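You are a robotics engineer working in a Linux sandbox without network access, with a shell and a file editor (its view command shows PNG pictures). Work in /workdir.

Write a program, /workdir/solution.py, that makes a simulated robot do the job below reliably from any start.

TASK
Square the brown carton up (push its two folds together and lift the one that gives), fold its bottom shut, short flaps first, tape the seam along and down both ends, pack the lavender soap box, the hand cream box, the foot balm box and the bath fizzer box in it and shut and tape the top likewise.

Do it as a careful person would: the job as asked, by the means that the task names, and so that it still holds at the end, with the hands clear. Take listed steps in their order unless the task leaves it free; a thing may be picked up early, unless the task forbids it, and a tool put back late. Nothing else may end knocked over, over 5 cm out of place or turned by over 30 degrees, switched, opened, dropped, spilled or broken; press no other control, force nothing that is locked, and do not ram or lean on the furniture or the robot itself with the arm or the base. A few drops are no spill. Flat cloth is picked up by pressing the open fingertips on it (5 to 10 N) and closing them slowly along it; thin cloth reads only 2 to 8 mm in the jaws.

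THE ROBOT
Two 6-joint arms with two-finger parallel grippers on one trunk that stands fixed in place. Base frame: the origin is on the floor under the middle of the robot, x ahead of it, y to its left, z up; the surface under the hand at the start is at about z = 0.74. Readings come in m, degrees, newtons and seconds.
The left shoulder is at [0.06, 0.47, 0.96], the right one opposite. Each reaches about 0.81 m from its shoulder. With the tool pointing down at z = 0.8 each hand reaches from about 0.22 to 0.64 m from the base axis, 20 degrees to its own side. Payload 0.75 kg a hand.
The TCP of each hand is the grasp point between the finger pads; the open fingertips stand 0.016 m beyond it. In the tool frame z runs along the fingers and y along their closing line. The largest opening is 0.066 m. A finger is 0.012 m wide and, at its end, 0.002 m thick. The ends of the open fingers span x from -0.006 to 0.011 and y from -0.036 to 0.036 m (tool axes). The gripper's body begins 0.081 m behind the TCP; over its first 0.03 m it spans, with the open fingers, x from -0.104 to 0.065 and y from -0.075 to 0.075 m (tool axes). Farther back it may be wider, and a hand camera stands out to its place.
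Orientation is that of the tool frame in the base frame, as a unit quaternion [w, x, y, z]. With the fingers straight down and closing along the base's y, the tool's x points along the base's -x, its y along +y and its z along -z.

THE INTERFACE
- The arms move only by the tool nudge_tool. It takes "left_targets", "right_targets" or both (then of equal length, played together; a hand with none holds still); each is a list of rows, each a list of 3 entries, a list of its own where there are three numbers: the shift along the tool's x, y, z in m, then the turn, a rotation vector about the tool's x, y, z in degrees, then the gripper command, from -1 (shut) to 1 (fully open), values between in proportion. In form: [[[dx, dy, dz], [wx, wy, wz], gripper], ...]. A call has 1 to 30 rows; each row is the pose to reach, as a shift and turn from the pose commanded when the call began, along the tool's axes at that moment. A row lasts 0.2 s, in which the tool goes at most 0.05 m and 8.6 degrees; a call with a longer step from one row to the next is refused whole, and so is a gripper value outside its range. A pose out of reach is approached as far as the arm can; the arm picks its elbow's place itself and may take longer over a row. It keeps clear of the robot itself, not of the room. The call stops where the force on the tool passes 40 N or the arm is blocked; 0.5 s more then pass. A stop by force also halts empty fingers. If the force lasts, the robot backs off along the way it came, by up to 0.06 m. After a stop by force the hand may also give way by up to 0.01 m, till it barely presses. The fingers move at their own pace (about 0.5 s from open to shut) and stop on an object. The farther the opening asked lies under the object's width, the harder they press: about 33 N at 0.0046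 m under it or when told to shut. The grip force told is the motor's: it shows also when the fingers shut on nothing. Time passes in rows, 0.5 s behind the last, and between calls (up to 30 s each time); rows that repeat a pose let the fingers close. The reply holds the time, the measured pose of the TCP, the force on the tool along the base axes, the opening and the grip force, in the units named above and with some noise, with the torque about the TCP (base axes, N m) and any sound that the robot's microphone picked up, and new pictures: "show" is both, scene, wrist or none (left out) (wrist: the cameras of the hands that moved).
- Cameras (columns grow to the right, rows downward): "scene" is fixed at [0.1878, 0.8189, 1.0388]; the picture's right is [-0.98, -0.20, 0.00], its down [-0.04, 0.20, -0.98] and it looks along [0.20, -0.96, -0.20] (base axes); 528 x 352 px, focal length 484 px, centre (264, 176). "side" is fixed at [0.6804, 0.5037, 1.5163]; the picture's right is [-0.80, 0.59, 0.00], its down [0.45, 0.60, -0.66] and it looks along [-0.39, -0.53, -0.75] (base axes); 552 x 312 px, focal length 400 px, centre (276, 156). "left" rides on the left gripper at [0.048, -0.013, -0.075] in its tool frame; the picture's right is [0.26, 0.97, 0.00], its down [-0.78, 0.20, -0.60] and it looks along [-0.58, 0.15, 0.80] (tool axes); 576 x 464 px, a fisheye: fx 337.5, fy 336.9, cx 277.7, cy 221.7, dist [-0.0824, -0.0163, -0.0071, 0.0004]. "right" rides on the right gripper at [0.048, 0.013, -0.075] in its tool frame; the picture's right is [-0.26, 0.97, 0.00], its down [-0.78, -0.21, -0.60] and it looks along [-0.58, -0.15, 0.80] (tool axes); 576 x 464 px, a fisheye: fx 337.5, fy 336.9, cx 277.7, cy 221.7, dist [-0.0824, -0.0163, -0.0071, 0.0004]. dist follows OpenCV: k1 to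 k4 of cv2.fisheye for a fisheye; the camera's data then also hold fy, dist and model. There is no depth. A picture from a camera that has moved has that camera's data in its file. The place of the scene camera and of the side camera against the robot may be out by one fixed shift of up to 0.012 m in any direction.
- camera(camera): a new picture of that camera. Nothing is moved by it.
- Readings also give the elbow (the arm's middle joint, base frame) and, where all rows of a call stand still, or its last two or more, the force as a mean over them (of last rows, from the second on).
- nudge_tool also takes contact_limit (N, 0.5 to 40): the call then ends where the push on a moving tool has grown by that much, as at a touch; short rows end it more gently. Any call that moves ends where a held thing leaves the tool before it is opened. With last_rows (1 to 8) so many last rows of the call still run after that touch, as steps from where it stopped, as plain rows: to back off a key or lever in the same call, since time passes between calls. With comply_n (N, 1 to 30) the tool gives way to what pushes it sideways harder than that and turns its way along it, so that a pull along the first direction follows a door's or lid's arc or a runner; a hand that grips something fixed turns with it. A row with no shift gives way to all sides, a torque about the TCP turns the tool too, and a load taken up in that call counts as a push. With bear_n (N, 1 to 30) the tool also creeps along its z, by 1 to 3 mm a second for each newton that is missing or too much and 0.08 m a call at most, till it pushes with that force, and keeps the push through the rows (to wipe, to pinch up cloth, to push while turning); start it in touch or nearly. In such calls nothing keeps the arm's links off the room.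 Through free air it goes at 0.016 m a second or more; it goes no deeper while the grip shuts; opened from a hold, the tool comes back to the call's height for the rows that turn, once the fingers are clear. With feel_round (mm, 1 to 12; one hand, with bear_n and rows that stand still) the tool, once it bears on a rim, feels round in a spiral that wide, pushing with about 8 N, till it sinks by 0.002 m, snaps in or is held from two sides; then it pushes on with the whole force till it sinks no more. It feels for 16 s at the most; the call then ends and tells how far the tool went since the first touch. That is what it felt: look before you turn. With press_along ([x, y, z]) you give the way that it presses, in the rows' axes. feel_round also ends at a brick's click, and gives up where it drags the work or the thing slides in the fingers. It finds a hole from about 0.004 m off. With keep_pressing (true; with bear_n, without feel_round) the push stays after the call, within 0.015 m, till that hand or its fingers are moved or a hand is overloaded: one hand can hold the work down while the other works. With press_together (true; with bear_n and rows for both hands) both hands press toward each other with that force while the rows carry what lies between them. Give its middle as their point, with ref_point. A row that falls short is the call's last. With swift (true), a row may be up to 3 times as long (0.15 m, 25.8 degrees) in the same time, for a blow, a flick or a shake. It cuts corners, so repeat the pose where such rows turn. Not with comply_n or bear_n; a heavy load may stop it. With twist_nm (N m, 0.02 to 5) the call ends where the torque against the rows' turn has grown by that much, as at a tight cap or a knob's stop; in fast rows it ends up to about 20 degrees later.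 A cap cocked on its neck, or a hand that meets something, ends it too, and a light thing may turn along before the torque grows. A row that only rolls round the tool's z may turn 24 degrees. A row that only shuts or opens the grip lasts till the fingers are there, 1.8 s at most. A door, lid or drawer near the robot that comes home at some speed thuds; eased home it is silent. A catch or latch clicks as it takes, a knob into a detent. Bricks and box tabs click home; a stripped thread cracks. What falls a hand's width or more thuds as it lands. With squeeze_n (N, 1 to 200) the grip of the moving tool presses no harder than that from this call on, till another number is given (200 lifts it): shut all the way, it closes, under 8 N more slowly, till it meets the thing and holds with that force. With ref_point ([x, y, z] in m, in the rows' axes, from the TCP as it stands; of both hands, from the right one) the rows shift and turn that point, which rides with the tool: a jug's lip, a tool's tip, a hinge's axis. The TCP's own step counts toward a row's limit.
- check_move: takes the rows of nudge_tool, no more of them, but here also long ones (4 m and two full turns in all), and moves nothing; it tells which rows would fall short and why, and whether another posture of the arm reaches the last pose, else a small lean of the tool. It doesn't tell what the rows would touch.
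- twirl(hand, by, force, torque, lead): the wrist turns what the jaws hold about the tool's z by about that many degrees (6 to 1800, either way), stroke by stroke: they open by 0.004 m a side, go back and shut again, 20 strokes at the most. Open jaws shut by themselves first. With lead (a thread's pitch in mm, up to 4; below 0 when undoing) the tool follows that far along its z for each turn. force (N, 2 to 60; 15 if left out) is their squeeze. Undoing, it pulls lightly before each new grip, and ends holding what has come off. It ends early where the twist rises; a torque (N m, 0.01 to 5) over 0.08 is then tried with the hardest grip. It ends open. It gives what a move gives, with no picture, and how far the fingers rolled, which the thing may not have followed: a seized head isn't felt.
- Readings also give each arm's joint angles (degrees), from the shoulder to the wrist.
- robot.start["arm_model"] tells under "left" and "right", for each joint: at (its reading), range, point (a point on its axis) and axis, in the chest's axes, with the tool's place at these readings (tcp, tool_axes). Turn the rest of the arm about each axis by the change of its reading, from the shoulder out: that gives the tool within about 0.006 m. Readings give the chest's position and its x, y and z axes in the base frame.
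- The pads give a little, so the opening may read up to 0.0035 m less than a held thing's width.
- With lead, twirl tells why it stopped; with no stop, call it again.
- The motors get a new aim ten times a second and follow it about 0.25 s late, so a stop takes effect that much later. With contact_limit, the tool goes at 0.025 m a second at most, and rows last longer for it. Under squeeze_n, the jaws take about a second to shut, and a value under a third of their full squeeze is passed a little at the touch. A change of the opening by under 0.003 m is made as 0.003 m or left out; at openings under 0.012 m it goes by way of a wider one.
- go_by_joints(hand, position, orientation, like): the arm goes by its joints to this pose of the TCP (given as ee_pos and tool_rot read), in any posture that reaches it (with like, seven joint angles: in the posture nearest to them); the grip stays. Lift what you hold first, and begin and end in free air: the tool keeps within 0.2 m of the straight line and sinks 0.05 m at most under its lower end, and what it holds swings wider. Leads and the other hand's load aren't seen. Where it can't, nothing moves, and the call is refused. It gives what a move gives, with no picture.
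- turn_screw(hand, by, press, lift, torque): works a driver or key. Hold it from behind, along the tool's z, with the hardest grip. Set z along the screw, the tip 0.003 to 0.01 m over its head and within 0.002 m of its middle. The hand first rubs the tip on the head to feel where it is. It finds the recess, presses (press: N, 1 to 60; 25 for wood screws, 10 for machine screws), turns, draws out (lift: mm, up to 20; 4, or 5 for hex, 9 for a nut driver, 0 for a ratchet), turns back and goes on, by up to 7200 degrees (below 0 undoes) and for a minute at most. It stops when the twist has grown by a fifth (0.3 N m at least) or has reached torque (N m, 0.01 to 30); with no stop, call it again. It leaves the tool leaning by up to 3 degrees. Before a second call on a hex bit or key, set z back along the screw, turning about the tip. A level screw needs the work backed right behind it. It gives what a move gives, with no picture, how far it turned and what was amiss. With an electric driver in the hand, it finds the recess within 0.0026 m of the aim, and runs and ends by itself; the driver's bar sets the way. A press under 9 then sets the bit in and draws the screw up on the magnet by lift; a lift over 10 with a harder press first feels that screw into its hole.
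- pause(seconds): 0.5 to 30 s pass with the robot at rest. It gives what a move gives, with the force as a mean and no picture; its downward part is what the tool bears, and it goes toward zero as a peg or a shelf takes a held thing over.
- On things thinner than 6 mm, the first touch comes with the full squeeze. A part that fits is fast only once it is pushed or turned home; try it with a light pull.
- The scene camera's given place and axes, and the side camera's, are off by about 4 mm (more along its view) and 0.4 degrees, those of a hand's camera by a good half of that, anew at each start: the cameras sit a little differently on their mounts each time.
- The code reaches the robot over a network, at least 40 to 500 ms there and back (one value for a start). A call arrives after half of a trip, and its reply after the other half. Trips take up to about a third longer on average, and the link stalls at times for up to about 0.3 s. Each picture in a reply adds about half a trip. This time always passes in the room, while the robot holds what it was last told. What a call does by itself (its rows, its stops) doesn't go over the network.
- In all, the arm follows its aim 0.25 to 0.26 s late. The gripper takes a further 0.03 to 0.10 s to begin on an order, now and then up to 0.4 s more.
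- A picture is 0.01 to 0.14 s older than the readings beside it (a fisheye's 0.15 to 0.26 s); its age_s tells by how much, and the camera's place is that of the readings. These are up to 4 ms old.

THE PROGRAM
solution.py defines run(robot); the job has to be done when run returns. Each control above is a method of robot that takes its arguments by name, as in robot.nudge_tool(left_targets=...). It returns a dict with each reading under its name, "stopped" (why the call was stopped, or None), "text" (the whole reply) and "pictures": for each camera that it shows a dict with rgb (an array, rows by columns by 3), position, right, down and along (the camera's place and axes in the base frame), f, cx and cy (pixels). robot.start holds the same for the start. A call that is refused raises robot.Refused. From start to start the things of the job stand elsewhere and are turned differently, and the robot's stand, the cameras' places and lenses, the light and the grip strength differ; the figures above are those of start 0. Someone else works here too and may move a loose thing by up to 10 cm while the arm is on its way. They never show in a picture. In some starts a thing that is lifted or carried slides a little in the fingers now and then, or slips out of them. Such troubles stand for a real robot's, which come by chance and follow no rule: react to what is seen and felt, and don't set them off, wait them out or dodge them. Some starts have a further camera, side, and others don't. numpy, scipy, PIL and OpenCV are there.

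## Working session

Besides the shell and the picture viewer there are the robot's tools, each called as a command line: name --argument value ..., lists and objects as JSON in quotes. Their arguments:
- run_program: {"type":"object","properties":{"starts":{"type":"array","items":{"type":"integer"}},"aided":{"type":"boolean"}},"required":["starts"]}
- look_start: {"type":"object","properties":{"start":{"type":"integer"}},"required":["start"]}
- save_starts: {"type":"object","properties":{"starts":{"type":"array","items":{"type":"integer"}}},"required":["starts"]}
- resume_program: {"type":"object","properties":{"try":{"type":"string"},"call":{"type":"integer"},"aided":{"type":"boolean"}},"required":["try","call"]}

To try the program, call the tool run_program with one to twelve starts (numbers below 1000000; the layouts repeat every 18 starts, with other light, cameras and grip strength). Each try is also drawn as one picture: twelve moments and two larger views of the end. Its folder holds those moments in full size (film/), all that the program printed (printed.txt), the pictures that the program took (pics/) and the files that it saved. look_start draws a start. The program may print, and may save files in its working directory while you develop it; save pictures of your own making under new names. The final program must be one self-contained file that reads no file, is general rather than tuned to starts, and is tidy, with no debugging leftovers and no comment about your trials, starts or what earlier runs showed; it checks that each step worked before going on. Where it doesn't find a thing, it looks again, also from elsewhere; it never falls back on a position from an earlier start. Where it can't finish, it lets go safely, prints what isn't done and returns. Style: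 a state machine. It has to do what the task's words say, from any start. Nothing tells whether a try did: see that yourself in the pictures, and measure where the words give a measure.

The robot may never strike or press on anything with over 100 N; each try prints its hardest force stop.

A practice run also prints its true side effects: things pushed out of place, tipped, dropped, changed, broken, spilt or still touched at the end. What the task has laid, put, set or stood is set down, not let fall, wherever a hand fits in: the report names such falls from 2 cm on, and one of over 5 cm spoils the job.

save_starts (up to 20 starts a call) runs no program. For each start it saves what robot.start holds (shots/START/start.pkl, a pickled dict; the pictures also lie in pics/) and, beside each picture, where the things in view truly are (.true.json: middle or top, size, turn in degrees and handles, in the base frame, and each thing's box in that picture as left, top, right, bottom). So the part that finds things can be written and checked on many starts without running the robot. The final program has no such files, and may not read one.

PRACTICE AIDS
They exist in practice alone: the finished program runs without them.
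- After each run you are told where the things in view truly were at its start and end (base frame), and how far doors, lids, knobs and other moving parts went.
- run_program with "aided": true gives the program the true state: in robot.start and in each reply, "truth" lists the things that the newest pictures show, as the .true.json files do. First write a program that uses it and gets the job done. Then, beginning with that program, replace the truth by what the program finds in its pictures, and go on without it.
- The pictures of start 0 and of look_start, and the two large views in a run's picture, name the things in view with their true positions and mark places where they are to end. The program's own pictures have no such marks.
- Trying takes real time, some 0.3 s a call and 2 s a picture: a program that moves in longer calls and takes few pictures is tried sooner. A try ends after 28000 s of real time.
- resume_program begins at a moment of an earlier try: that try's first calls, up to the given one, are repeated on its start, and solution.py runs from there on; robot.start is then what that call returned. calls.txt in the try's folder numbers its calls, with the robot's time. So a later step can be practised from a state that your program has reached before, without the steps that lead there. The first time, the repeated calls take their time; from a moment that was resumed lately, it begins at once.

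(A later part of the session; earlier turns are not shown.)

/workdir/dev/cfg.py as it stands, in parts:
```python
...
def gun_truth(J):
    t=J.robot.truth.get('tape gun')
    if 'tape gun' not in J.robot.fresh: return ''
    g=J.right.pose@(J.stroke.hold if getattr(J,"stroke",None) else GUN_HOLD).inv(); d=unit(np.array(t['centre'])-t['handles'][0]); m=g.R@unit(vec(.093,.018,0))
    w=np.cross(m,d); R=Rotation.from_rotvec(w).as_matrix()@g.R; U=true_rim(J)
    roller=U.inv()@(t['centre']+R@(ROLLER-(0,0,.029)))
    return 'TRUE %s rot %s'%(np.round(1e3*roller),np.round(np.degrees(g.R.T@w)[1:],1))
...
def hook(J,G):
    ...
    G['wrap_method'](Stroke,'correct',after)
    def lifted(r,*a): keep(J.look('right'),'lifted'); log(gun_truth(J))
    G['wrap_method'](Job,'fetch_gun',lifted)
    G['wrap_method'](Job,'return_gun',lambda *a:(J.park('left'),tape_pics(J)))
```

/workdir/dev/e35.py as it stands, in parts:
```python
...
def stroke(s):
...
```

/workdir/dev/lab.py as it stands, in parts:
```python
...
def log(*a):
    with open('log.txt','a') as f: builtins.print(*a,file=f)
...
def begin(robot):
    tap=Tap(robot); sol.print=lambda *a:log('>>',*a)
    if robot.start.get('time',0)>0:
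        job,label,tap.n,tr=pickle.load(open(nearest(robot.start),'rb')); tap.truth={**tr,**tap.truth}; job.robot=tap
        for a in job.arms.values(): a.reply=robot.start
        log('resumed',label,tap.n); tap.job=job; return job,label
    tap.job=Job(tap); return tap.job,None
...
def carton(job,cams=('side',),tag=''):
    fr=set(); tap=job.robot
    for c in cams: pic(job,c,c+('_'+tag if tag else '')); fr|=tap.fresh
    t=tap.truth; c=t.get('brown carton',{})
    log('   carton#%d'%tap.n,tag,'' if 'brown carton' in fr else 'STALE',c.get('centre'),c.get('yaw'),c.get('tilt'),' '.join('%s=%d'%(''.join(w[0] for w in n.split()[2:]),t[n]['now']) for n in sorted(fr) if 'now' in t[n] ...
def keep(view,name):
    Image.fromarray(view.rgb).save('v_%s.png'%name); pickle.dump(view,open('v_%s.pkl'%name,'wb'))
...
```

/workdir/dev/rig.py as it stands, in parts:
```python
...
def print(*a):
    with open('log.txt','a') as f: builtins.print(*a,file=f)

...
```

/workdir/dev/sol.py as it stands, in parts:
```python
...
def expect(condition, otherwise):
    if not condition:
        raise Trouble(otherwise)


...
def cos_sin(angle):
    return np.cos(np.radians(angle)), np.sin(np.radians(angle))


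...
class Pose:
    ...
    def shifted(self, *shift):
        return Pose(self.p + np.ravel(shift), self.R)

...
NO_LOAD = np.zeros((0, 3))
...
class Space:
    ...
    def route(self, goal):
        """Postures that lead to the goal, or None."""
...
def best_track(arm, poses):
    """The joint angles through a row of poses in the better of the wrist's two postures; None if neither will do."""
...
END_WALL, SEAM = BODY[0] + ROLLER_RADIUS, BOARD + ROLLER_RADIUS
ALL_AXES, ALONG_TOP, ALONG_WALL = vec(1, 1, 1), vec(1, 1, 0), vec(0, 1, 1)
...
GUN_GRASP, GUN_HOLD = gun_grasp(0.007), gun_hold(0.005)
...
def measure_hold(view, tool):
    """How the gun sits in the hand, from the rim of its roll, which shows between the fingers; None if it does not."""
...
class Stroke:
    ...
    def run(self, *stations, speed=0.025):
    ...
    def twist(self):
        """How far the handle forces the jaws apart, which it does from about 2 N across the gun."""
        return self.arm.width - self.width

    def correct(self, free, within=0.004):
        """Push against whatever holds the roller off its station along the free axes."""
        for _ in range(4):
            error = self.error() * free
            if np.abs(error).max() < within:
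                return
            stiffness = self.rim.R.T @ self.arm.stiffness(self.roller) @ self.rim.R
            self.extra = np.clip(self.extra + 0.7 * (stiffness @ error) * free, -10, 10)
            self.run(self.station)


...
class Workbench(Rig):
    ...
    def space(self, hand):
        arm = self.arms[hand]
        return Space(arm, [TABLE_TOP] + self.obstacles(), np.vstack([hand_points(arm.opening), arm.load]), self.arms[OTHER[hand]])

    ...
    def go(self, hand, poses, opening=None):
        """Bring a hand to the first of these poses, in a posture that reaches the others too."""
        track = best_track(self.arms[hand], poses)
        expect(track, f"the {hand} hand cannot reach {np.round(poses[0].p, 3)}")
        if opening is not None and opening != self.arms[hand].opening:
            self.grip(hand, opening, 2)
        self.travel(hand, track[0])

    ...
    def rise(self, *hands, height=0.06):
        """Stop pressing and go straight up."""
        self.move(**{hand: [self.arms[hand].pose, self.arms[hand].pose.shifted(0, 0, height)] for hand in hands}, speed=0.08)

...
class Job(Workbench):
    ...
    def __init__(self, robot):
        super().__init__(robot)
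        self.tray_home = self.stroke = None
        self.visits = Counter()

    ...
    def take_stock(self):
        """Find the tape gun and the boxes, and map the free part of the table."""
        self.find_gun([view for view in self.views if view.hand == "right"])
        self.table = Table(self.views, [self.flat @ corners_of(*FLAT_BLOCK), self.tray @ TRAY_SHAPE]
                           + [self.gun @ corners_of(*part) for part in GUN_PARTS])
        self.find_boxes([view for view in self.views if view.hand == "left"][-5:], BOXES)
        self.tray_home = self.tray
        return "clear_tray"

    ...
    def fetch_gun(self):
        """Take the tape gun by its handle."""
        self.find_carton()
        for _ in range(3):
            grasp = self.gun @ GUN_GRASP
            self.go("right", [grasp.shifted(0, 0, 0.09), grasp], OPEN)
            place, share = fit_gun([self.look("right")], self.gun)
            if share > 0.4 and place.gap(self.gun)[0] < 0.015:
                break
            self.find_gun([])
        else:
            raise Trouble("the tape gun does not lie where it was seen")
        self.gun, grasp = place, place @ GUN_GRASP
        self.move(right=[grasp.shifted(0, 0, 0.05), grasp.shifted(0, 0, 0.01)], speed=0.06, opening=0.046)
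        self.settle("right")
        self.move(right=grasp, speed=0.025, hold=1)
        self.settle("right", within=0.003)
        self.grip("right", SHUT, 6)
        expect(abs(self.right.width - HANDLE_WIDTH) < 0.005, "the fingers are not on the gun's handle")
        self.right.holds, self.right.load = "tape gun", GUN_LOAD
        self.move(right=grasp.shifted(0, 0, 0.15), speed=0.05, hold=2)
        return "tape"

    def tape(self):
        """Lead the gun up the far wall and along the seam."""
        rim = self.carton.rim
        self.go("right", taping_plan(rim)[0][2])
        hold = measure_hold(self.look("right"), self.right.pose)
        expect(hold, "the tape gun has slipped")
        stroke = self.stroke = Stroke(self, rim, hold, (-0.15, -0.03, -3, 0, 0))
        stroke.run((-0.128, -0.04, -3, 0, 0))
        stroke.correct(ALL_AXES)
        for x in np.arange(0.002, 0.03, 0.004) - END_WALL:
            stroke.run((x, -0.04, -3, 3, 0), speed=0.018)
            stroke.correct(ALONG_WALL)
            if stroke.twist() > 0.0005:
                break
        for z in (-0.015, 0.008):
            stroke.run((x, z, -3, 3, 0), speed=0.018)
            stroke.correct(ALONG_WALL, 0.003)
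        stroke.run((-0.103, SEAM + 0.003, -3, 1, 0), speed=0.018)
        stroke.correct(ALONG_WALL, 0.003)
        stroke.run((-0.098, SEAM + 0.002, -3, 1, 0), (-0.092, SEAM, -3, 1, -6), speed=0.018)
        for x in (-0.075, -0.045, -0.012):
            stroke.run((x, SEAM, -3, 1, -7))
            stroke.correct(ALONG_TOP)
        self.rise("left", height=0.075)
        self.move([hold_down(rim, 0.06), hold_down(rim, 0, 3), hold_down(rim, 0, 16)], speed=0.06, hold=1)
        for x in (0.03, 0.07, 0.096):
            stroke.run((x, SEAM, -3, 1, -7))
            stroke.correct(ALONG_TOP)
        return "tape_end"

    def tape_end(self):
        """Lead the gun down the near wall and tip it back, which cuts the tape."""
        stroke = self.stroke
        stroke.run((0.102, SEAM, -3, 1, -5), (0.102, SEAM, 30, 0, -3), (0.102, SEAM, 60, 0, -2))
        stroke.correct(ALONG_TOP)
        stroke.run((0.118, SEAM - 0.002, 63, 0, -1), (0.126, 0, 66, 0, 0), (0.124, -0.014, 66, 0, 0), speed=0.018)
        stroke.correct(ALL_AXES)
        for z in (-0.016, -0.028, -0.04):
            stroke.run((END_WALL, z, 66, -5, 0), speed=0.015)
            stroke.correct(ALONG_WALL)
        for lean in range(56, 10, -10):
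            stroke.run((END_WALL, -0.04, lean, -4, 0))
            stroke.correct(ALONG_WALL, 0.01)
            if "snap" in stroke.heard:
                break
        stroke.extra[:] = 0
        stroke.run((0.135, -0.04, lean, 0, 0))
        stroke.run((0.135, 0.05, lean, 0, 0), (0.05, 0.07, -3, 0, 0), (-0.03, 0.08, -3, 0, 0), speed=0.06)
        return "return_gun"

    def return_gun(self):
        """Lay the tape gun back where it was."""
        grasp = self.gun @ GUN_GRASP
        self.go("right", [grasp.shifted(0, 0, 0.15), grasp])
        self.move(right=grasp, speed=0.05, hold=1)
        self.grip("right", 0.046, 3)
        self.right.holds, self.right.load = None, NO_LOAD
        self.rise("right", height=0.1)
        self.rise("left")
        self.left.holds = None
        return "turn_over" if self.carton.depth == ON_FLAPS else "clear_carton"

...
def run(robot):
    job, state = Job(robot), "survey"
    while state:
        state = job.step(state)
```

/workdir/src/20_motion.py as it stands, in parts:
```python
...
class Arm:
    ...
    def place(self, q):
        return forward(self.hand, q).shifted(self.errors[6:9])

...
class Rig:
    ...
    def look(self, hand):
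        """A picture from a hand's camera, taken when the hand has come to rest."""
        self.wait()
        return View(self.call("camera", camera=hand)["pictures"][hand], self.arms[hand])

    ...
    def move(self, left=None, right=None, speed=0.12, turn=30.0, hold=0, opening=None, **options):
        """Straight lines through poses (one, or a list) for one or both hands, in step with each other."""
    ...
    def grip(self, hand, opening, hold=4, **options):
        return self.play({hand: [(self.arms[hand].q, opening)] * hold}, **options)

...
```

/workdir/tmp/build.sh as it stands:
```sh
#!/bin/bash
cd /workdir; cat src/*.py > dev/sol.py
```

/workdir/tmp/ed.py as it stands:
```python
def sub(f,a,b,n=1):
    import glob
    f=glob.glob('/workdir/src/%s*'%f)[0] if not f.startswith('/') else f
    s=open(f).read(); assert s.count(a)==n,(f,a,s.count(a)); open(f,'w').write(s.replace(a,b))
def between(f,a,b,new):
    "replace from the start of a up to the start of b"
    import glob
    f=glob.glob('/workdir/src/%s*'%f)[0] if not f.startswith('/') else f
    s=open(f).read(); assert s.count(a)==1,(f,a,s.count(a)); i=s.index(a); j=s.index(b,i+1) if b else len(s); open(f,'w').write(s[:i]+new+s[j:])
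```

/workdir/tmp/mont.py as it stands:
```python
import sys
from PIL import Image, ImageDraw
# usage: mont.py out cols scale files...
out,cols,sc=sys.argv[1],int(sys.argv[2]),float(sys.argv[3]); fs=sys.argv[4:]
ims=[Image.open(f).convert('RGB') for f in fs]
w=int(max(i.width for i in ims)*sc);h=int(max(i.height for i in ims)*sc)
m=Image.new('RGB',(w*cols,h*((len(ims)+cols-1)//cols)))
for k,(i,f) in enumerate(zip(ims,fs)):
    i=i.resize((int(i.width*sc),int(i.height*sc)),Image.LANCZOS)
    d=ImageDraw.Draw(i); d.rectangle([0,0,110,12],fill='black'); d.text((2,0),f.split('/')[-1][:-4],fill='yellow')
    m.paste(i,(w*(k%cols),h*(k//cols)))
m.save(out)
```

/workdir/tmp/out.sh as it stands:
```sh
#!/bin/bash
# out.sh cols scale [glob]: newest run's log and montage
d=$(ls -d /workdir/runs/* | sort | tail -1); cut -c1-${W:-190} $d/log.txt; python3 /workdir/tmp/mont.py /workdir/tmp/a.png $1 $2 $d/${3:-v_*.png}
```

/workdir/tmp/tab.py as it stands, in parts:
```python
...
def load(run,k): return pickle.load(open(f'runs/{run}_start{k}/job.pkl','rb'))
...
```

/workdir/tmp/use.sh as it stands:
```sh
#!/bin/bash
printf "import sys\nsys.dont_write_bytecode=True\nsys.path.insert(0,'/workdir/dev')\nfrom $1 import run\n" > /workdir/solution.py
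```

```bash
cd /workdir/tmp; cat > e.py <<'E'
from ed import *
sub('80','self.tray_home = self.stroke = None','self.tray_home = self.gun_home = self.stroke = None')
sub('80','        self.tray_home = self.tray\n','        self.tray_home, self.gun_home = self.tray, self.gun\n')
sub('80','''        self.move(right=grasp.shifted(0, 0, 0.15), speed=0.05, hold=2)
        return "tape"
''','''        self.move(right=grasp.shifted(0, 0, 0.15), speed=0.05, hold=2)
        return "tape" if measure_hold(self.look("right"), self.right.pose) else "retake_gun"

    def lay_gun(self):
        """Lay the tape gun back where it was found."""
        grasp = self.gun_home @ GUN_GRASP
        self.go("right", [grasp.shifted(0, 0, 0.17), grasp])
        self.move(right=grasp.shifted(0, 0, 0.05), speed=0.05)
        self.move(right=grasp, speed=0.025, hold=1, contact_limit=15)
        self.grip("right", 0.05, 3)
        self.gun, self.right.holds, self.right.load = self.gun_home, None, NO_LOAD
        self.rise("right", height=0.1)

    def retake_gun(self):
        """The gun has slipped in the fingers: lay it down, to take it afresh."""
        self.lay_gun()
        return "fetch_gun"
''')
sub('80','''        expect(hold, "the tape gun has slipped")
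''','''        if not hold:
            return "retake_gun"
''')
between('80','        """Lay the tape gun back where it was."""','        self.rise("left")\n        self.left.holds','''        """Put the tape gun away and let go of the carton."""
        self.lay_gun()
''')
sub('/workdir/dev/lab.py',"        log('resumed',label,tap.n); tap.job=job;","        if not hasattr(job,'gun_home'): job.gun_home=job.gun\n        log('resumed',label,tap.n); tap.job=job;")
sub('/workdir/dev/cfg.py',"    def lifted(r,*a): keep(J.look('right'),'lifted'); log(gun_truth(J))\n    G['wrap_method'](Job,'fetch_gun',lifted)\n","")
E
python3 e.py; cd ..; bash tmp/build.sh; bash tmp/use.sh g1
```

```text
(no output)
```

resume_program --try "061_start1" --call 294 --aided true

```text
start 1: the program ran to its end; ended at 755 s after 94 calls; force stops 0; side effects: care carton back bottom is still touched; care gun is still touched; picture: runs/064_start1/film.png
truly, at the start (base frame, m): brown carton middle [0.446, -0.038, 0.742], turned -105.0 degrees; lavender soap box middle [0.355, 0.338, 0.759], turned -62.0 degrees; brown carton inside top [0.403, -0.027, 0.813], turned -105.0 degrees; hand cream box middle [0.432, 0.373, 0.761], turned -62.0 degrees; foot balm box middle [0.416, 0.214, 0.758], turned -62.0 degrees; bath fizzer box middle [0.494, 0.247, 0.769], turned -62.0 degrees; brown carton left bottom flap middle [0.374, 0.012, 0.748], turned to 0.0 degrees (shut 90.0, open 0.0); brown carton front bottom flap middle [0.362, -0.016, 0.742], turned to 0.0 degrees (shut 90.0, open 0.0); brown carton left wall middle [0.454, -0.009, 0.748], turned to 2.0 degrees (shut 90.0, open 0.0); brown carton back bottom flap middle [0.327, -0.152, 0.751], turned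 to 0.0 degrees (shut 90.0, open 0.0); brown carton back wall middle [0.41, -0.174, 0.751], turned to 178.0 degrees (shut 90.0, open 0.0); brown carton right bottom flap middle [0.323, -0.182, 0.744], turned to -0.0 degrees (shut 90.0, open 0.0); brown carton left top flap middle [0.533, -0.03, 0.748], turned to 0.0 degrees (shut 90.0, open 0.0); brown carton front top flap middle [0.529, -0.06, 0.742], turned to 0.0 degrees (shut 90.0, open 0.0); brown carton right wall middle [0.402, -0.203, 0.744], turned to 2.0 degrees (shut 90.0, open 0.0); brown carton back top flap middle [0.494, -0.196, 0.751], turned to 0.0 degrees (shut 90.0, open 0.0)
truly, at the end (base frame, m): brown carton middle [0.366, -0.173, 0.861], turned -16.0 degrees; lavender soap box middle [0.354, 0.38, 0.759], turned -62.0 degrees; brown carton inside top [0.386, -0.104, 0.906], turned -16.0 degrees; hand cream box middle [0.432, 0.416, 0.761], turned -62.0 degrees; foot balm box middle [0.416, 0.257, 0.758], turned -62.0 degrees; bath fizzer box middle [0.494, 0.29, 0.769], turned -62.0 degrees; brown carton back bottom flap middle [0.398, -0.07, 0.912], turned to 90.8 degrees (shut 90.0, open 0.0); brown carton back wall middle [0.408, -0.035, 0.861], turned to 91.2 degrees (shut 90.0, open 0.0); tape gun middle [0.367, -0.102, 1.138], turned -40.0 degrees; brown carton left bottom flap middle [0.322, -0.086, 0.9], turned to 103.0 degrees (shut 90.0, open 0.0); brown carton right bottom flap middle [0.451, -0.122, 0.903], turned to 99.1 degrees (shut 90.0, open 0.0); brown carton front bottom flap middle [0.376, -0.138, 0.911], turned to 91.0 degrees (shut 90.0, open 0.0); brown carton left wall middle [0.289, -0.076, 0.861], turned to 88.8 degrees (shut 90.0, open 0.0); brown carton back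 top flap middle [0.408, -0.036, 0.775], turned to 0.3 degrees (shut 90.0, open 0.0); brown carton left top flap middle [0.289, -0.076, 0.779], turned to -0.0 degrees (shut 90.0, open 0.0); brown carton right top flap middle [0.485, -0.132, 0.779], turned to 0.0 degrees (shut 90.0, open 0.0)
truly, parts that move: brown carton left bottom flap turns from 90 (shut) to 0 (open) degrees: 0 at the start, 0 to 105.6 on the way, 103 at the end; brown carton front bottom flap turns from 90 (shut) to 0 (open) degrees: 0 at the start, 0 to 91.1 on the way, 91 at the end; brown carton left wall turns from 90 (shut) to 0 (open) degrees: 2 at the start, 2 to 88.8 on the way, 88.8 at the end; brown carton back bottom flap turns from 90 (shut) to 0 (open) degrees: 0 at the start, 0 to 90.8 on the way, 90.8 at the end; brown carton back wall turns from 90 (shut) to 0 (open) degrees: 178 at the start, 91.2 to 178 on the way, 91.2 at the end; brown carton right bottom flap turns from 90 (shut) to 0 (open) degrees: -0 at the start, -0 to 99.7 on the way, 99.1 at the end; brown carton left top flap turns from 90 (shut) to 0 (open) degrees: 0 at the start, 0 to 0 on the way, -0 at the end; brown carton front top flap turns from 90 (shut) to 0 (open) degrees: 0 at the start, 0 to 0 on the way, 0 at the end
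```

```bash
cd /workdir; W=200 tmp/out.sh 2 1 't_*.png'
```

```text
resumed tape 294
>> tape
#299 [-128.  -40.   -3.    0.    0.] err [ 1.  2. -2.] ex [0. 0. 0.] w 21.8 F [-9. -6. -3.] TRUE [-124.   -6.  -36.] rot [ 0.8 -0.6]
#302 [-113.  -40.   -3.    3.    0.] err [ 4.  2. -3.] ex [ 0. -0. -1.] w 21.8 F [-9. -3. -2.] TRUE [-115.   -7.  -34.] rot [0.9 0.1]
#304 [-109.  -40.   -3.    3.    0.] err [ 6.  0. -1.] ex [ 0. -0. -1.] w 22.0 F [-12.  -6.  -4.] TRUE [-115.   -4.  -38.] rot [0.7 0.9]
#306 [-106.  -40.   -3.    3.    0.] err [ 7. -1. -1.] ex [ 0. -0. -1.] w 22.2 F [-12.  -4.  -2.] TRUE [-114.   -4.  -38.] rot [0.9 1.3]
#308 [-102.  -40.   -3.    3.    0.] err [ 8. -1. -2.] ex [ 0. -0. -1.] w 22.4 F [-12.  -4.  -3.] TRUE [-115.   -5.  -38.] rot [1.4 2.4]
#311 [-102.  -15.   -3.    3.    0.] err [ 5. -0. -0.] ex [ 0. -0. -0.] w 22.7 F [-4. -2. -7.] TRUE [-116.   -5.  -15.] rot [1.1 3.9]
   ! 312 heard: rip
   ! 316 heard: rip
#317 [-102.    8.   -3.    3.    0.] err [-15.   3.  -5.] ex [ 0.  0. -7.] w 21.8 F [3. 3. 5.] TRUE [-81.  -4.  14.] rot [-0.1 -0.9]
   ! 318 heard: rip
#323 [-103.   18.   -3.    1.    0.] err [-5.  1. -1.] ex [ 0.  0. -1.] w 21.8 F [-2. -3. -6.] TRUE [-91.  -4.  22.] rot [ 0.5 -1.1]
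   ! 325 heard: rip
#327 [-75.  16.  -3.   1.  -7.] err [-2. -2.  3.] ex [-1. -2. -1.] w 21.8 F [-5. -3.  1.] TRUE [-66.  -1.  14.] rot [ 0.6 -1. ]
   ! 328 heard: rip
#329 [-45.  16.  -3.   1.  -7.] err [-1. -1.  4.] ex [-1. -2. -1.] w 21.8 F [-6. -5.  3.] TRUE [-34.  -3.  15.] rot [ 0.7 -2. ]
   ! 330 heard: rip
#331 [-12.  16.  -3.   1.  -7.] err [-1. -1.  3.] ex [-1. -2. -1.] w 21.8 F [-6. -5.  1.] TRUE [-4. -2. 14.] rot [ 0.5 -1. ]
   ! 334 heard: rip, rip
#335 [30. 16. -3.  1. -7.] err [ 0. -3.  3.] ex [-1. -2. -1.] w 21.8 F [-5. -4.  1.] TRUE [38.  1. 14.] rot [ 0.2 -1.7]
   ! 336 heard: rip
#337 [70. 16. -3.  1. -7.] err [ 1. -3.  3.] ex [-1. -2. -1.] w 21.8 F [-4. -4.  2.] TRUE [76. -1. 14.] rot [ 0.9 -1.2]
   ! 338 heard: rip
#340 [96. 16. -3.  1. -7.] err [-1. -3.  4.] ex [-2. -5. -1.] w 21.8 F [ 0.  1. -7.] TRUE [103.  -1.  14.] rot [ 0.8 -1.2]
   cpu 2.0
SNAP tape_end call 341 t 688.8
>> tape end
#344 [102.  16.  60.   0.  -2.] err [ 0.  1. -0.] ex [-2. -5. -1.] w 21.8 F [-0. -5. -3.] TRUE [97. -7. 34.] rot [ 2.8 -1.2]
#347 [124. -14.  66.   0.   0.] err [-1.  4. -2.] ex [-0. -1. -1.] w 21.8 F [-2.  3. -3.] TRUE [119.  -4.   1.] rot [ 0.7 -1.5]
#353 [115. -16.  66.  -5.   0.] err [ 2.  0. -5.] ex [-0. -3. -7.] w 21.8 F [5. 0. 2.] TRUE [109.   2.   7.] rot [-0.7  0. ]
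#357 [115. -28.  66.  -5.   0.] err [-3.  2. -2.] ex [ -0.  -2. -10.] w 23.1 F [ 8. -1.  6.] TRUE [109.   1.   7.] rot [-0.9  4.8]
#360 [115. -40.  66.  -5.   0.] err [-6.  3. -3.] ex [ -0.  -0. -10.] w 24.2 F [ 8. -1.  5.] TRUE [108.   2.   7.] rot [-1.5  8.2]
#362 [115. -40.  56.  -4.   0.] err [-11.   2.  -6.] ex [ -0.  -0. -10.] w 24.4 F [13. -4.  3.] TRUE [106.   7.   9.] rot [-3.1  9.3]
#365 [115. -40.  46.  -4.   0.] err [ 7.  4. -6.] ex [ -0. -10. -10.] w 25.7 F [-1.  2. -3.] TRUE [75. 11. 13.] rot [-4.7 13.1]
#371 [115. -40.  36.  -4.   0.] err [ 11.   7. -13.] ex [ -0. -10. -10.] w 25.7 F [-0.  3.  2.] TRUE [67. 11. 14.] rot [-6.1 13.1]
#377 [115. -40.  26.  -4.   0.] err [ 19.   9. -20.] ex [ -0. -10. -10.] w 25.7 F [1. 2. 5.] TRUE [55. 10. 14.] rot [-6.  13.9]
#383 [115. -40.  16.  -4.   0.] err [ 23.   9. -21.] ex [ -0. -10. -10.] w 26.8 F [1. 3. 6.] TRUE [44. 13. 13.] rot [-6.4 16.3]
   ! 385 right hand out of reach, approached as far as the arm can: row 19 (row 19: joint 4 at its end (1 is at the shoulder); short by 0.016 m and 2.0 degrees)
TROUBLE the tape gun was stopped: a row fell short ['File "/workdir/dev/sol.py", line 1803, in step', 'File "/workdir/dev/sol.py", line 2082, in tape_end', 'File "/workdir/dev/sol.py", line 1488, in r
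#385 t=753.4  l e[  4.1 -10.1  39. ] 4.5° F[-0.4  0.  23.4] w65.8 r e[ 1.3  1.  -1.2] 0.3° F[-2.4 -3.1 -8.1] w22.0
   box#388 [ 0.387 -0.104  0.861] yaw -16.3 up [-0.002 -0.003 -1.   ] rms 1.0 bbf=90 btf=0 bw=91 fbf=91 lbf=103 ltf=0 lw=88 rbf=99 rw=88
   est centre [ 0.382 -0.109  0.861] yaw 162.7 skew 1.8 [93. 90. 94. 87.]Traceback (most recent call last):
  File "/workdir/tmp/mont.py", line 5, in <module>
    ims=[Image.open(f).convert('RGB') for f in fs]
         ~~~~~~~~~~^^^
    fp = builtins.open(filename, "rb")
FileNotFoundError: [Errno 2] No such file or directory: '/workdir/runs/064_start1/t_*.png'
```

```bash
cd /workdir/tmp; cat > e.py <<'E'
from ed import *
sub('65','''    def correct(self, free''','''    def uplift(self):
        """In free air, with the gun leaning far forward: how much higher the roller hangs than a weak grip would let it."""
        return np.interp(self.twist(), (0, 0.0002, 0.002), (0.018, 0.012, -0.012))

    def correct(self, free''')
between('80','        for z in (-0.015, 0.008)','        for x in (-0.075','''        stroke.run((x, -0.015, -3, 3, 0), speed=0.018)
        stroke.correct(ALONG_WALL, 0.003)
        for z in np.arange(SEAM - 0.002, 0.035, 0.004):
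            stroke.run((min(x, -0.1), z, -3, 2, 0), speed=0.018)
            if stroke.twist() < 0.0004:
                break
        stroke.run((-0.092, z, -3, 1, -6), speed=0.018)
''')
between('80','        stroke.run((0.118, SEAM - 0.002','        for lean in range(56','''        stroke.run((0.122, SEAM - 0.004, 63, 0, -1), (0.131, -0.006, 66, 0, 0), speed=0.018)
        uplift = stroke.uplift()
        stroke.run((0.124 + 0.4 * uplift, -0.014 - uplift, 66, 0, 0), speed=0.018)
        stroke.correct(ALL_AXES)
        for z in (-0.016 - uplift, -0.029 - uplift / 2, -0.042):
            stroke.run((END_WALL, z, 66, -5, 0), speed=0.015)
            stroke.correct(ALONG_WALL, 0.006)
''')
sub('80','''        stroke.run((0.135, 0.05, lean, 0, 0), (0.05, 0.07, -3, 0, 0), (-0.03, 0.08, -3, 0, 0), speed=0.06)''','''        stroke.run((0.135, 0.05, lean, 0, 0), (0.05, 0.07, -3, 0, 0), (-0.03, 0.08, -3, 0, 0), speed=0.06)''')
E
python3 e.py; cd ..; bash tmp/build.sh
```

```text
(no output)
```

resume_program --try "061_start1" --call 294 --aided true

```text
start 1: the program ran to its end; ended at 721 s after 64 calls; force stops 0; side effects: care carton back bottom is still touched; care gun is still touched; picture: runs/065_start1/film.png
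truly, at the start (base frame, m): brown carton middle [0.446, -0.038, 0.742], turned -105.0 degrees; lavender soap box middle [0.355, 0.338, 0.759], turned -62.0 degrees; brown carton inside top [0.403, -0.027, 0.813], turned -105.0 degrees; hand cream box middle [0.432, 0.373, 0.761], turned -62.0 degrees; foot balm box middle [0.416, 0.214, 0.758], turned -62.0 degrees; bath fizzer box middle [0.494, 0.247, 0.769], turned -62.0 degrees; brown carton left bottom flap middle [0.374, 0.012, 0.748], turned to 0.0 degrees (shut 90.0, open 0.0); brown carton front bottom flap middle [0.362, -0.016, 0.742], turned to 0.0 degrees (shut 90.0, open 0.0); brown carton left wall middle [0.454, -0.009, 0.748], turned to 2.0 degrees (shut 90.0, open 0.0); brown carton back bottom flap middle [0.327, -0.152, 0.751], turned to 0.0 degrees (shut 90.0, open 0.0); brown carton back wall middle [0.41, -0.174, 0.751], turned to 178.0 degrees (shut 90.0, open 0.0); brown carton right bottom flap middle [0.323, -0.182, 0.744], turned to -0.0 degrees (shut 90.0, open 0.0); brown carton left top flap middle [0.533, -0.03, 0.748], turned to 0.0 degrees (shut 90.0, open 0.0); brown carton front top flap middle [0.529, -0.06, 0.742], turned to 0.0 degrees (shut 90.0, open 0.0); brown carton right wall middle [0.402, -0.203, 0.744], turned to 2.0 degrees (shut 90.0, open 0.0); brown carton back top flap middle [0.494, -0.196, 0.751], turned to 0.0 degrees (shut 90.0, open 0.0)
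truly, at the end (base frame, m): brown carton middle [0.365, -0.173, 0.861], turned -16.0 degrees; lavender soap box middle [0.354, 0.38, 0.759], turned -62.0 degrees; brown carton inside top [0.384, -0.104, 0.906], turned -16.0 degrees; hand cream box middle [0.432, 0.416, 0.761], turned -62.0 degrees; foot balm box middle [0.416, 0.257, 0.758], turned -62.0 degrees; bath fizzer box middle [0.494, 0.29, 0.769], turned -62.0 degrees; brown carton back bottom flap middle [0.397, -0.07, 0.912], turned to 90.7 degrees (shut 90.0, open 0.0); brown carton back wall middle [0.407, -0.036, 0.861], turned to 91.4 degrees (shut 90.0, open 0.0); tape gun middle [0.367, -0.099, 1.139], turned -31.0 degrees; brown carton left bottom flap middle [0.321, -0.087, 0.901], turned to 102.2 degrees (shut 90.0, open 0.0); brown carton right bottom flap middle [0.45, -0.122, 0.903], turned to 99.1 degrees (shut 90.0, open 0.0); brown carton front bottom flap middle [0.374, -0.139, 0.912], turned to 90.9 degrees (shut 90.0, open 0.0); brown carton left wall middle [0.288, -0.076, 0.861], turned to 88.6 degrees (shut 90.0, open 0.0); brown carton back top flap middle [0.407, -0.036, 0.775], turned to 0.5 degrees (shut 90.0, open 0.0); brown carton left top flap middle [0.288, -0.076, 0.779], turned to -0.0 degrees (shut 90.0, open 0.0); brown carton right top flap middle [0.484, -0.133, 0.779], turned to 0.0 degrees (shut 90.0, open 0.0)
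truly, parts that move: brown carton left bottom flap turns from 90 (shut) to 0 (open) degrees: 0 at the start, 0 to 105.6 on the way, 102.2 at the end; brown carton front bottom flap turns from 90 (shut) to 0 (open) degrees: 0 at the start, 0 to 91.1 on the way, 90.9 at the end; brown carton left wall turns from 90 (shut) to 0 (open) degrees: 2 at the start, 2 to 88.7 on the way, 88.6 at the end; brown carton back bottom flap turns from 90 (shut) to 0 (open) degrees: 0 at the start, 0 to 90.8 on the way, 90.7 at the end; brown carton back wall turns from 90 (shut) to 0 (open) degrees: 178 at the start, 91.3 to 178 on the way, 91.4 at the end; brown carton right bottom flap turns from 90 (shut) to 0 (open) degrees: -0 at the start, -0 to 99.1 on the way, 99.1 at the end; brown carton left top flap turns from 90 (shut) to 0 (open) degrees: 0 at the start, 0 to 0 on the way, -0 at the end; brown carton front top flap turns from 90 (shut) to 0 (open) degrees: 0 at the start, 0 to 0 on the way, 0 at the end
```

```bash
cd /workdir; W=200 tmp/out.sh 2 1 't_*.png' | grep -v 'heard: rip'
```

```text
resumed tape 294
>> tape
#299 [-128.  -40.   -3.    0.    0.] err [ 1.  2. -3.] ex [0. 0. 0.] w 21.8 F [-9. -6. -3.] TRUE [-124.   -6.  -35.] rot [ 0.9 -0.7]
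#302 [-113.  -40.   -3.    3.    0.] err [ 4.  1. -2.] ex [ 0. -0. -1.] w 21.8 F [-8. -2. -3.] TRUE [-115.   -4.  -36.] rot [0.4 0.2]
#304 [-109.  -40.   -3.    3.    0.] err [ 7.  0. -1.] ex [ 0. -0. -1.] w 22.0 F [-12.  -6.  -4.] TRUE [-114.   -4.  -38.] rot [0.5 0.3]
#306 [-106.  -40.   -3.    3.    0.] err [ 7. -1. -2.] ex [ 0. -0. -1.] w 22.2 F [-12.  -6.  -3.] TRUE [-116.   -5.  -38.] rot [1.1 1.9]
#308 [-102.  -40.   -3.    3.    0.] err [ 8. -1. -1.] ex [ 0. -0. -1.] w 22.4 F [-12.  -6.  -3.] TRUE [-115.   -5.  -39.] rot [1.3 2.4]
#311 [-102.  -15.   -3.    3.    0.] err [ 4. -1. -1.] ex [ 0. -0. -0.] w 22.9 F [-5. -2. -7.] TRUE [-115.   -4.  -15.] rot [1.1 3.7]
#315 [-75.  16.  -3.   1.  -7.] err [-1. -2.  2.] ex [ 0. -0. -0.] w 21.8 F [-7. -5.  2.] TRUE [-71.  -4.  14.] rot [1.6 0.2]
#317 [-45.  16.  -3.   1.  -7.] err [-2. -4.  2.] ex [ 0. -0. -0.] w 21.8 F [-6. -3.  3.] TRUE [-40.  -3.  15.] rot [1.6 0. ]
#319 [-12.  16.  -3.   1.  -7.] err [-0. -2.  2.] ex [ 0. -0. -0.] w 21.8 F [-6. -5.  3.] TRUE [-10.  -5.  14.] rot [1.6 0.6]
#323 [30. 16. -3.  1. -7.] err [-1. -2.  2.] ex [ 0. -0. -0.] w 21.8 F [-4. -5.  2.] TRUE [33. -3. 14.] rot [1.4 0.4]
#325 [70. 16. -3.  1. -7.] err [-3. -1.  2.] ex [ 0. -0. -0.] w 21.8 F [-5. -4.  3.] TRUE [75. -5. 14.] rot [1.5 0.3]
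#331 [96. 16. -3.  1. -7.] err [ 1.  1. -0.] ex [-1. -6. -0.] w 21.8 F [-0.  1. -5.] TRUE [99. -7. 17.] rot [ 1.6 -0.4]
   cpu 1.9
SNAP tape_end call 332 t 678.5
>> tape end
#335 [102.  16.  60.   0.  -2.] err [-3.  4. -4.] ex [-1. -6. -0.] w 21.8 F [ 1. -5. -4.] TRUE [ 96. -12.  39.] rot [3.3 0. ]
#339 [131. -32.  66.   0.   0.] err [-2.  4. -4.] ex [-0. -1. -1.] w 21.8 F [-0.  0. -2.] TRUE [122.  -5. -10.] rot [1.  0.4]
#341 [115. -34.  66.  -5.   0.] err [-9.  5. -1.] ex [-0. -1. -1.] w 21.8 F [11. -3. -7.] TRUE [117.  -4. -18.] rot [ 0.5 -0.7]
#344 [115. -38.  66.  -5.   0.] err [-7.  2. -0.] ex [-0.  2.  0.] w 21.8 F [ 8. -2. -2.] TRUE [116.  -3. -22.] rot [ 0.5 -0.5]
#346 [115. -42.  66.  -5.   0.] err [-6.  1.  0.] ex [-0.  2.  0.] w 21.8 F [ 9. -0. -1.] TRUE [116.  -3. -26.] rot [ 0.8 -0.3]
#348 [115. -40.  56.  -4.   0.] err [-8.  2.  2.] ex [-0.  2.  0.] w 21.8 F [ 9. -5. -6.] TRUE [117.  -5. -32.] rot [ 0.8 -0.9]
#350 [115. -40.  46.  -4.   0.] err [-8.  4.  1.] ex [-0.  2.  0.] w 21.8 F [ 9. -5. -5.] TRUE [117.  -6. -34.] rot [ 0.4 -0.7]
   ! 351 heard: snap
#352 [115. -40.  36.  -4.   0.] err [-8.  2. -1.] ex [-0.  2.  0.] w 22.0 F [ 7. -6. -5.] TRUE [117.  -4. -35.] rot [ 0.5 -0.6]
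   ! 355 right hand out of reach, approached as far as the arm can: row 4 (row 4: joint 4 at its end (1 is at the shoulder); short by 0.023 m and 3.0 degrees)
TROUBLE the tape gun was stopped: a row fell short ['File "/workdir/dev/sol.py", line 1807, in step', 'File "/workdir/dev/sol.py", line 2089, in tape_end', 'File "/workdir/dev/sol.py", line 1488, in r
#355 t=719.9  l e[  3.9 -10.1  38.9] 4.3° F[-0.1 -0.1 22.2] w65.8 r e[ 1.3  1.  -1.2] 0.3° F[-4.  -3.5 -8.2] w22.0
   box#358 [ 0.386 -0.104  0.861] yaw -16.3 up [-0.002 -0.002 -1.   ] rms 0.9 bbf=90 btf=0 bw=91 fbf=90 lbf=102 ltf=0 lw=88 rbf=99 rw=88
   est centre [ 0.382 -0.109  0.861] yaw 162.7 skew 1.8 [93. 90. 94. 87.]Traceback (most recent call last):
  File "/workdir/tmp/mont.py", line 5, in <module>
    ims=[Image.open(f).convert('RGB') for f in fs]
         ~~~~~~~~~~^^^
    fp = builtins.open(filename, "rb")
FileNotFoundError: [Errno 2] No such file or directory: '/workdir/runs/065_start1/t_*.png'
```

```bash
cd /workdir; for r in 065 059; do echo $r; awk '$2==1 && $1>=325 && $1<400 {printf "%s: %.0f %.0f %.0f | %.0f %.0f %.0f\n",$1,$9,$10,$11,$12,$13,$14}' runs/${r}_start1/rec.txt | awk '!s[$2$3$4$6$7$8]++' | tail -22 | paste - - ; done
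```

```text
065
326: 41 -5 100 | 46 48 134	328: 41 -5 100 | 45 47 133
329: 41 -5 100 | 46 47 133	332: 41 -5 100 | 45 47 134
333: 67 -28 133 | 21 7 121	334: 74 -31 146 | 21 -11 111
336: 108 11 122 | 81 -65 63	337: 107 15 118 | 84 -65 62
338: 107 15 119 | 86 -65 62	340: 105 15 120 | 84 -64 64
342: 105 15 121 | 84 -64 65	343: 105 15 121 | 84 -64 66
347: 101 6 124 | 86 -55 68	349: 95 -2 125 | 89 -44 68
351: 88 -9 126 | 94 -33 66	353: 91 -7 124 | 97 -36 63
354: 61 -15 102 | 159 -30 12	355: 54 -6 87 | 176 -40 -4
059
364: 79 -27 143 | 43 -18 101	365: 100 -5 136 | 66 -53 78
366: 99 -3 133 | 70 -54 74	368: 103 10 121 | 79 -60 65
369: 104 10 121 | 81 -60 65	371: 101 10 122 | 80 -60 66
373: 101 11 123 | 79 -60 68	375: 101 14 123 | 78 -61 71
377: 97 5 126 | 79 -52 72	379: 91 -3 127 | 81 -41 72
381: 84 -10 128 | 84 -29 73	383: 74 -14 129 | 86 -15 74
384: 75 -14 128 | 88 -15 72	385: 75 -14 128 | 87 -15 73
387: 74 -14 128 | 88 -15 72	389: 80 -15 127 | 93 -19 71
390: 56 -18 108 | 150 -18 21	391: 49 -5 87 | 173 -33 -5
395: 49 -5 87 | 173 -34 -4	396: 40 -2 90 | 141 -15 -1
398: 27 3 97 | 95 11 3	399: 26 3 98 | 93 13 1
```

```bash
cd /workdir/tmp; cat > e.py <<'E'
from ed import *
sub('65','''        """In free air, with the gun leaning far forward: how much higher the roller hangs than a weak grip would let it."""
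        return np.interp(self.twist(), (0, 0.0002, 0.002), (0.018, 0.012, -0.012))''','''        """With the gun leaning forward: how much higher the roller is, by the twist it has, than its station says."""
        return np.interp(self.twist(), (0, 0.0002, 0.002), (0.021, 0.014, -0.012)) * cos_sin(self.station[2])[1] / 0.91''')
between('80','        uplift = stroke.uplift()','        return "return_gun"','''        stroke.run((0.124 + 0.4 * stroke.uplift(), -0.014 - stroke.uplift(), 66, 0, 0), speed=0.018)
        stroke.correct(ALL_AXES)
        for z in (-0.016, -0.03, -0.046):
            stroke.run((END_WALL, min(z - stroke.uplift(), stroke.station[1]), 66, -5, 0), speed=0.015)
            stroke.correct(ALONG_WALL, 0.006)
        for lean in range(56, 10, -10):
            stroke.run((END_WALL, -0.046 - stroke.uplift() / 2, lean, -4, 0))
            stroke.correct(ALONG_WALL, 0.01)
            if "snap" in stroke.heard:
                break
        stroke.extra[:] = 0
        stroke.run((0.135, -0.04, lean, 0, 0))
        stroke.run((0.135, 0.04, max(lean, 40), 0, 0), speed=0.06)
''')
E
python3 e.py; cd ..; bash tmp/build.sh
```

```text
(no output)
```

resume_program --try "065_start1" --call 332 --aided true

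```text
start 1: the program ran to its end; ended at 731 s after 34 calls; force stops 0; side effects: care carton back bottom is still touched; care gun is still touched; care gun does not stay where it was left; picture: runs/066_start1/film.png
truly, at the start (base frame, m): brown carton middle [0.446, -0.038, 0.742], turned -105.0 degrees; lavender soap box middle [0.355, 0.338, 0.759], turned -62.0 degrees; brown carton inside top [0.403, -0.027, 0.813], turned -105.0 degrees; hand cream box middle [0.432, 0.373, 0.761], turned -62.0 degrees; foot balm box middle [0.416, 0.214, 0.758], turned -62.0 degrees; bath fizzer box middle [0.494, 0.247, 0.769], turned -62.0 degrees; brown carton left bottom flap middle [0.374, 0.012, 0.748], turned to 0.0 degrees (shut 90.0, open 0.0); brown carton front bottom flap middle [0.362, -0.016, 0.742], turned to 0.0 degrees (shut 90.0, open 0.0); brown carton left wall middle [0.454, -0.009, 0.748], turned to 2.0 degrees (shut 90.0, open 0.0); brown carton back bottom flap middle [0.327, -0.152, 0.751], turned to 0.0 degrees (shut 90.0, open 0.0); brown carton back wall middle [0.41, -0.174, 0.751], turned to 178.0 degrees (shut 90.0, open 0.0); brown carton right bottom flap middle [0.323, -0.182, 0.744], turned to -0.0 degrees (shut 90.0, open 0.0); brown carton left top flap middle [0.533, -0.03, 0.748], turned to 0.0 degrees (shut 90.0, open 0.0); brown carton front top flap middle [0.529, -0.06, 0.742], turned to 0.0 degrees (shut 90.0, open 0.0); brown carton right wall middle [0.402, -0.203, 0.744], turned to 2.0 degrees (shut 90.0, open 0.0); brown carton back top flap middle [0.494, -0.196, 0.751], turned to 0.0 degrees (shut 90.0, open 0.0)
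truly, at the end (base frame, m): brown carton middle [0.362, -0.17, 0.861], turned -17.0 degrees; lavender soap box middle [0.354, 0.38, 0.759], turned -62.0 degrees; brown carton inside top [0.383, -0.101, 0.906], turned -17.0 degrees; hand cream box middle [0.432, 0.416, 0.761], turned -62.0 degrees; foot balm box middle [0.416, 0.257, 0.758], turned -62.0 degrees; bath fizzer box middle [0.494, 0.29, 0.769], turned -62.0 degrees; brown carton back bottom flap middle [0.396, -0.068, 0.912], turned to 90.8 degrees (shut 90.0, open 0.0); brown carton back wall middle [0.407, -0.034, 0.861], turned to 91.4 degrees (shut 90.0, open 0.0); tape gun middle [0.427, -0.047, 1.245], turned -9.0 degrees; brown carton left bottom flap middle [0.32, -0.083, 0.901], turned to 101.8 degrees (shut 90.0, open 0.0); brown carton right bottom flap middle [0.448, -0.121, 0.903], turned to 99.1 degrees (shut 90.0, open 0.0); brown carton front bottom flap middle [0.372, -0.136, 0.912], turned to 90.9 degrees (shut 90.0, open 0.0); brown carton left wall middle [0.287, -0.072, 0.861], turned to 88.6 degrees (shut 90.0, open 0.0); brown carton right wall middle [0.482, -0.131, 0.861], turned to 88.6 degrees (shut 90.0, open 0.0); brown carton back top flap middle [0.406, -0.034, 0.775], turned to 1.1 degrees (shut 90.0, open 0.0); brown carton left top flap middle [0.287, -0.072, 0.779], turned to -0.0 degrees (shut 90.0, open 0.0)
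truly, parts that move: brown carton left bottom flap turns from 90 (shut) to 0 (open) degrees: 0 at the start, 0 to 105.6 on the way, 101.8 at the end; brown carton front bottom flap turns from 90 (shut) to 0 (open) degrees: 0 at the start, 0 to 91.1 on the way, 90.9 at the end; brown carton left wall turns from 90 (shut) to 0 (open) degrees: 2 at the start, 2 to 88.6 on the way, 88.6 at the end; brown carton back bottom flap turns from 90 (shut) to 0 (open) degrees: 0 at the start, 0 to 90.8 on the way, 90.8 at the end; brown carton back wall turns from 90 (shut) to 0 (open) degrees: 178 at the start, 91.4 to 178 on the way, 91.4 at the end; brown carton right bottom flap turns from 90 (shut) to 0 (open) degrees: -0 at the start, -0 to 99.1 on the way, 99.1 at the end; brown carton left top flap turns from 90 (shut) to 0 (open) degrees: 0 at the start, 0 to 0 on the way, -0 at the end; brown carton front top flap turns from 90 (shut) to 0 (open) degrees: 0 at the start, 0 to 0 on the way, 0 at the end
```

```bash
cd /workdir; W=200 tmp/out.sh 2 1 't_*.png' | grep -v 'heard: rip'
```

```text
resumed tape_end 332
>> tape end
#335 [102.  16.  60.   0.  -2.] err [-2.  3. -5.] ex [-1. -6. -0.] w 21.8 F [-1. -5. -5.] TRUE [ 94. -12.  41.] rot [3.4 0.1]
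#340 [132. -35.  66.   0.   0.] err [ 0.  1. -3.] ex [-0. -0. -1.] w 21.8 F [ 1. -1. -2.] TRUE [122.  -3. -15.] rot [1.5 0.2]
#342 [115. -37.  66.  -5.   0.] err [-9.  5.  3.] ex [-0. -0. -1.] w 21.8 F [ 8. -2. -5.] TRUE [117.  -4. -26.] rot [ 1.  -0.9]
#344 [115. -51.  66.  -5.   0.] err [-9.  6.  1.] ex [-0. -0. -1.] w 22.0 F [ 6.  0. -0.] TRUE [116.  -2. -37.] rot [-0.  -0.6]
#346 [115. -60.  66.  -5.   0.] err [-8.  5.  1.] ex [-0. -0. -1.] w 22.0 F [ 8. -0. -2.] TRUE [117.  -1. -47.] rot [-0.2 -1. ]
#348 [115. -53.  56.  -4.   0.] err [ 7. -1.  2.] ex [-0. -0. -1.] w 23.5 F [ 4. -5. -8.] TRUE [116.   6. -65.] rot [-0.7 -8.5]
#350 [115. -43.  46.  -4.   0.] err [11. -2. -3.] ex [-0. -0. -1.] w 23.5 F [ 4. -5. -6.] TRUE [118.   4. -51.] rot [-0.3 -9.1]
#352 [115. -43.  36.  -4.   0.] err [11. -0. -4.] ex [-0. -0. -1.] w 23.5 F [ 3. -5. -5.] TRUE [121.   4. -48.] rot [-0.7 -8.5]
   ! 353 heard: snap
#354 [115. -44.  26.  -4.   0.] err [12.  1. -5.] ex [-0. -0. -1.] w 23.5 F [ 3. -5. -4.] TRUE [128.   2. -48.] rot [-0.7 -9.4]
   cpu 1.8
   box#359 [ 0.384 -0.102  0.861] yaw -17.5 up [ 0.001 -0.002 -1.   ] rms 0.9 bbf=90 btf=1 bw=91 fbf=90 lbf=102 ltf=0 lw=88 rbf=99 rtf=0
   est centre [ 0.382 -0.109  0.861] yaw 162.7 skew 1.8 [93. 90. 94. 87.]
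SNAP return_gun call 360 t 721.3
>> return gun
   REFUSED 362 go_by_joints it found no way there; nothing moved
   ! 363 right hand out of reach, approached as far as the arm can: row 10 (row 10: the arm can't take that pose from this posture; short by 0.009 m and 2.0 degrees)
TROUBLE the right hand met something on its way ['File "/workdir/dev/sol.py", line 2026, in lay_gun', 'File "/workdir/dev/sol.py", line 1586, in go', 'File "/workdir/dev/sol.py", line 1578, in travel'
#363 t=729.2  l e[  3.8 -10.4  38.9] 4.4° F[-0.2 -0.3 23.1] w65.8 r e[3.6 1.8 8.2] 3.3° F[-0.7  0.3 -2.9] w21.8
   box#366 [ 0.384 -0.102  0.861] yaw -17.5 up [ 0.001 -0.001 -1.   ] rms 1.0 bbf=90 btf=1 bw=91 fbf=90 lbf=101 ltf=0 lw=88 rbf=99 rtf=0
   est centre [ 0.382 -0.109  0.861] yaw 162.7 skew 1.8 [93. 90. 94. 87.]Traceback (most recent call last):
  File "/workdir/tmp/mont.py", line 5, in <module>
    ims=[Image.open(f).convert('RGB') for f in fs]
         ~~~~~~~~~~^^^
    fp = builtins.open(filename, "rb")
FileNotFoundError: [Errno 2] No such file or directory: '/workdir/runs/066_start1/t_*.png'
```

```bash
cd /workdir; cat > tmp/h9.py <<'E'
import sys,glob,pickle; sys.dont_write_bytecode=True; sys.path.insert(0,'/workdir/dev')
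from lab import *
J=pickle.load(open(glob.glob('/workdir/snaps/721.3*')[0],'rb'))[0]; a=J.right
g=J.gun_home@GUN_GRASP; tr=best_track(a,[g.shifted(0,0,.17),g]); r=J.space('right').route(tr[0])
print(np.round(a.q-a.errors[:6])); [print(np.round(q-a.errors[:6]),a.place(q).p) for q in r]
E
python3 tmp/h9.py; grep -E '^36[0-3] 1' runs/066_start1/rec.txt | cut -d' ' -f1,3-14; grep -c go_by_joints runs/05[3-6]*/calls.txt; grep -h REFUSED runs/0[45]*/log.txt | head; ls runs/066_start1/pics | tail -5;  python3 tmp/mont.py tmp/a.png 2 1 $(ls runs/066_start1/pics/*side.png | tail -1) $(ls runs/066_start1/pics/*scene.png | tail -1)
```

```text
[ 94. -10. 112. 111. -44.  39.]
[ 94. -10.  89. 127. -54.  13.] [ 0.15  -0.036  1.252]
[  2.   7. 106.   4.  70.   5.] [ 0.413 -0.455  0.933]
360 94.169 -9.18 111.461 111.04 -44.267 38.755 94.482 -9.625 112.478 110.878 -44.611 41.046
361 65.788 -4.423 94.525 89.188 -15.754 10.194 66.183 -5.085 95.182 88.687 -16.414 13.755
363 45.264 -0.722 98.372 61.877 11.879 8.596 54.1 -2.5 97.1 72.4 0.2 12.5
runs/053_start0/calls.txt:0
runs/053_start1/calls.txt:0
runs/053_start2/calls.txt:0
runs/053_start5/calls.txt:0
runs/053_start6/calls.txt:0
runs/053_start8/calls.txt:0
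runs/054_start1/calls.txt:0
runs/055_start1/calls.txt:0
runs/056_start1/calls.txt:0
   REFUSED 581 go_by_joints it found no way there; nothing moved
   REFUSED 397 go_by_joints it found no way there; nothing moved
419_scene.png
420_side.json
420_side.png
421_scene.json
421_scene.png
```

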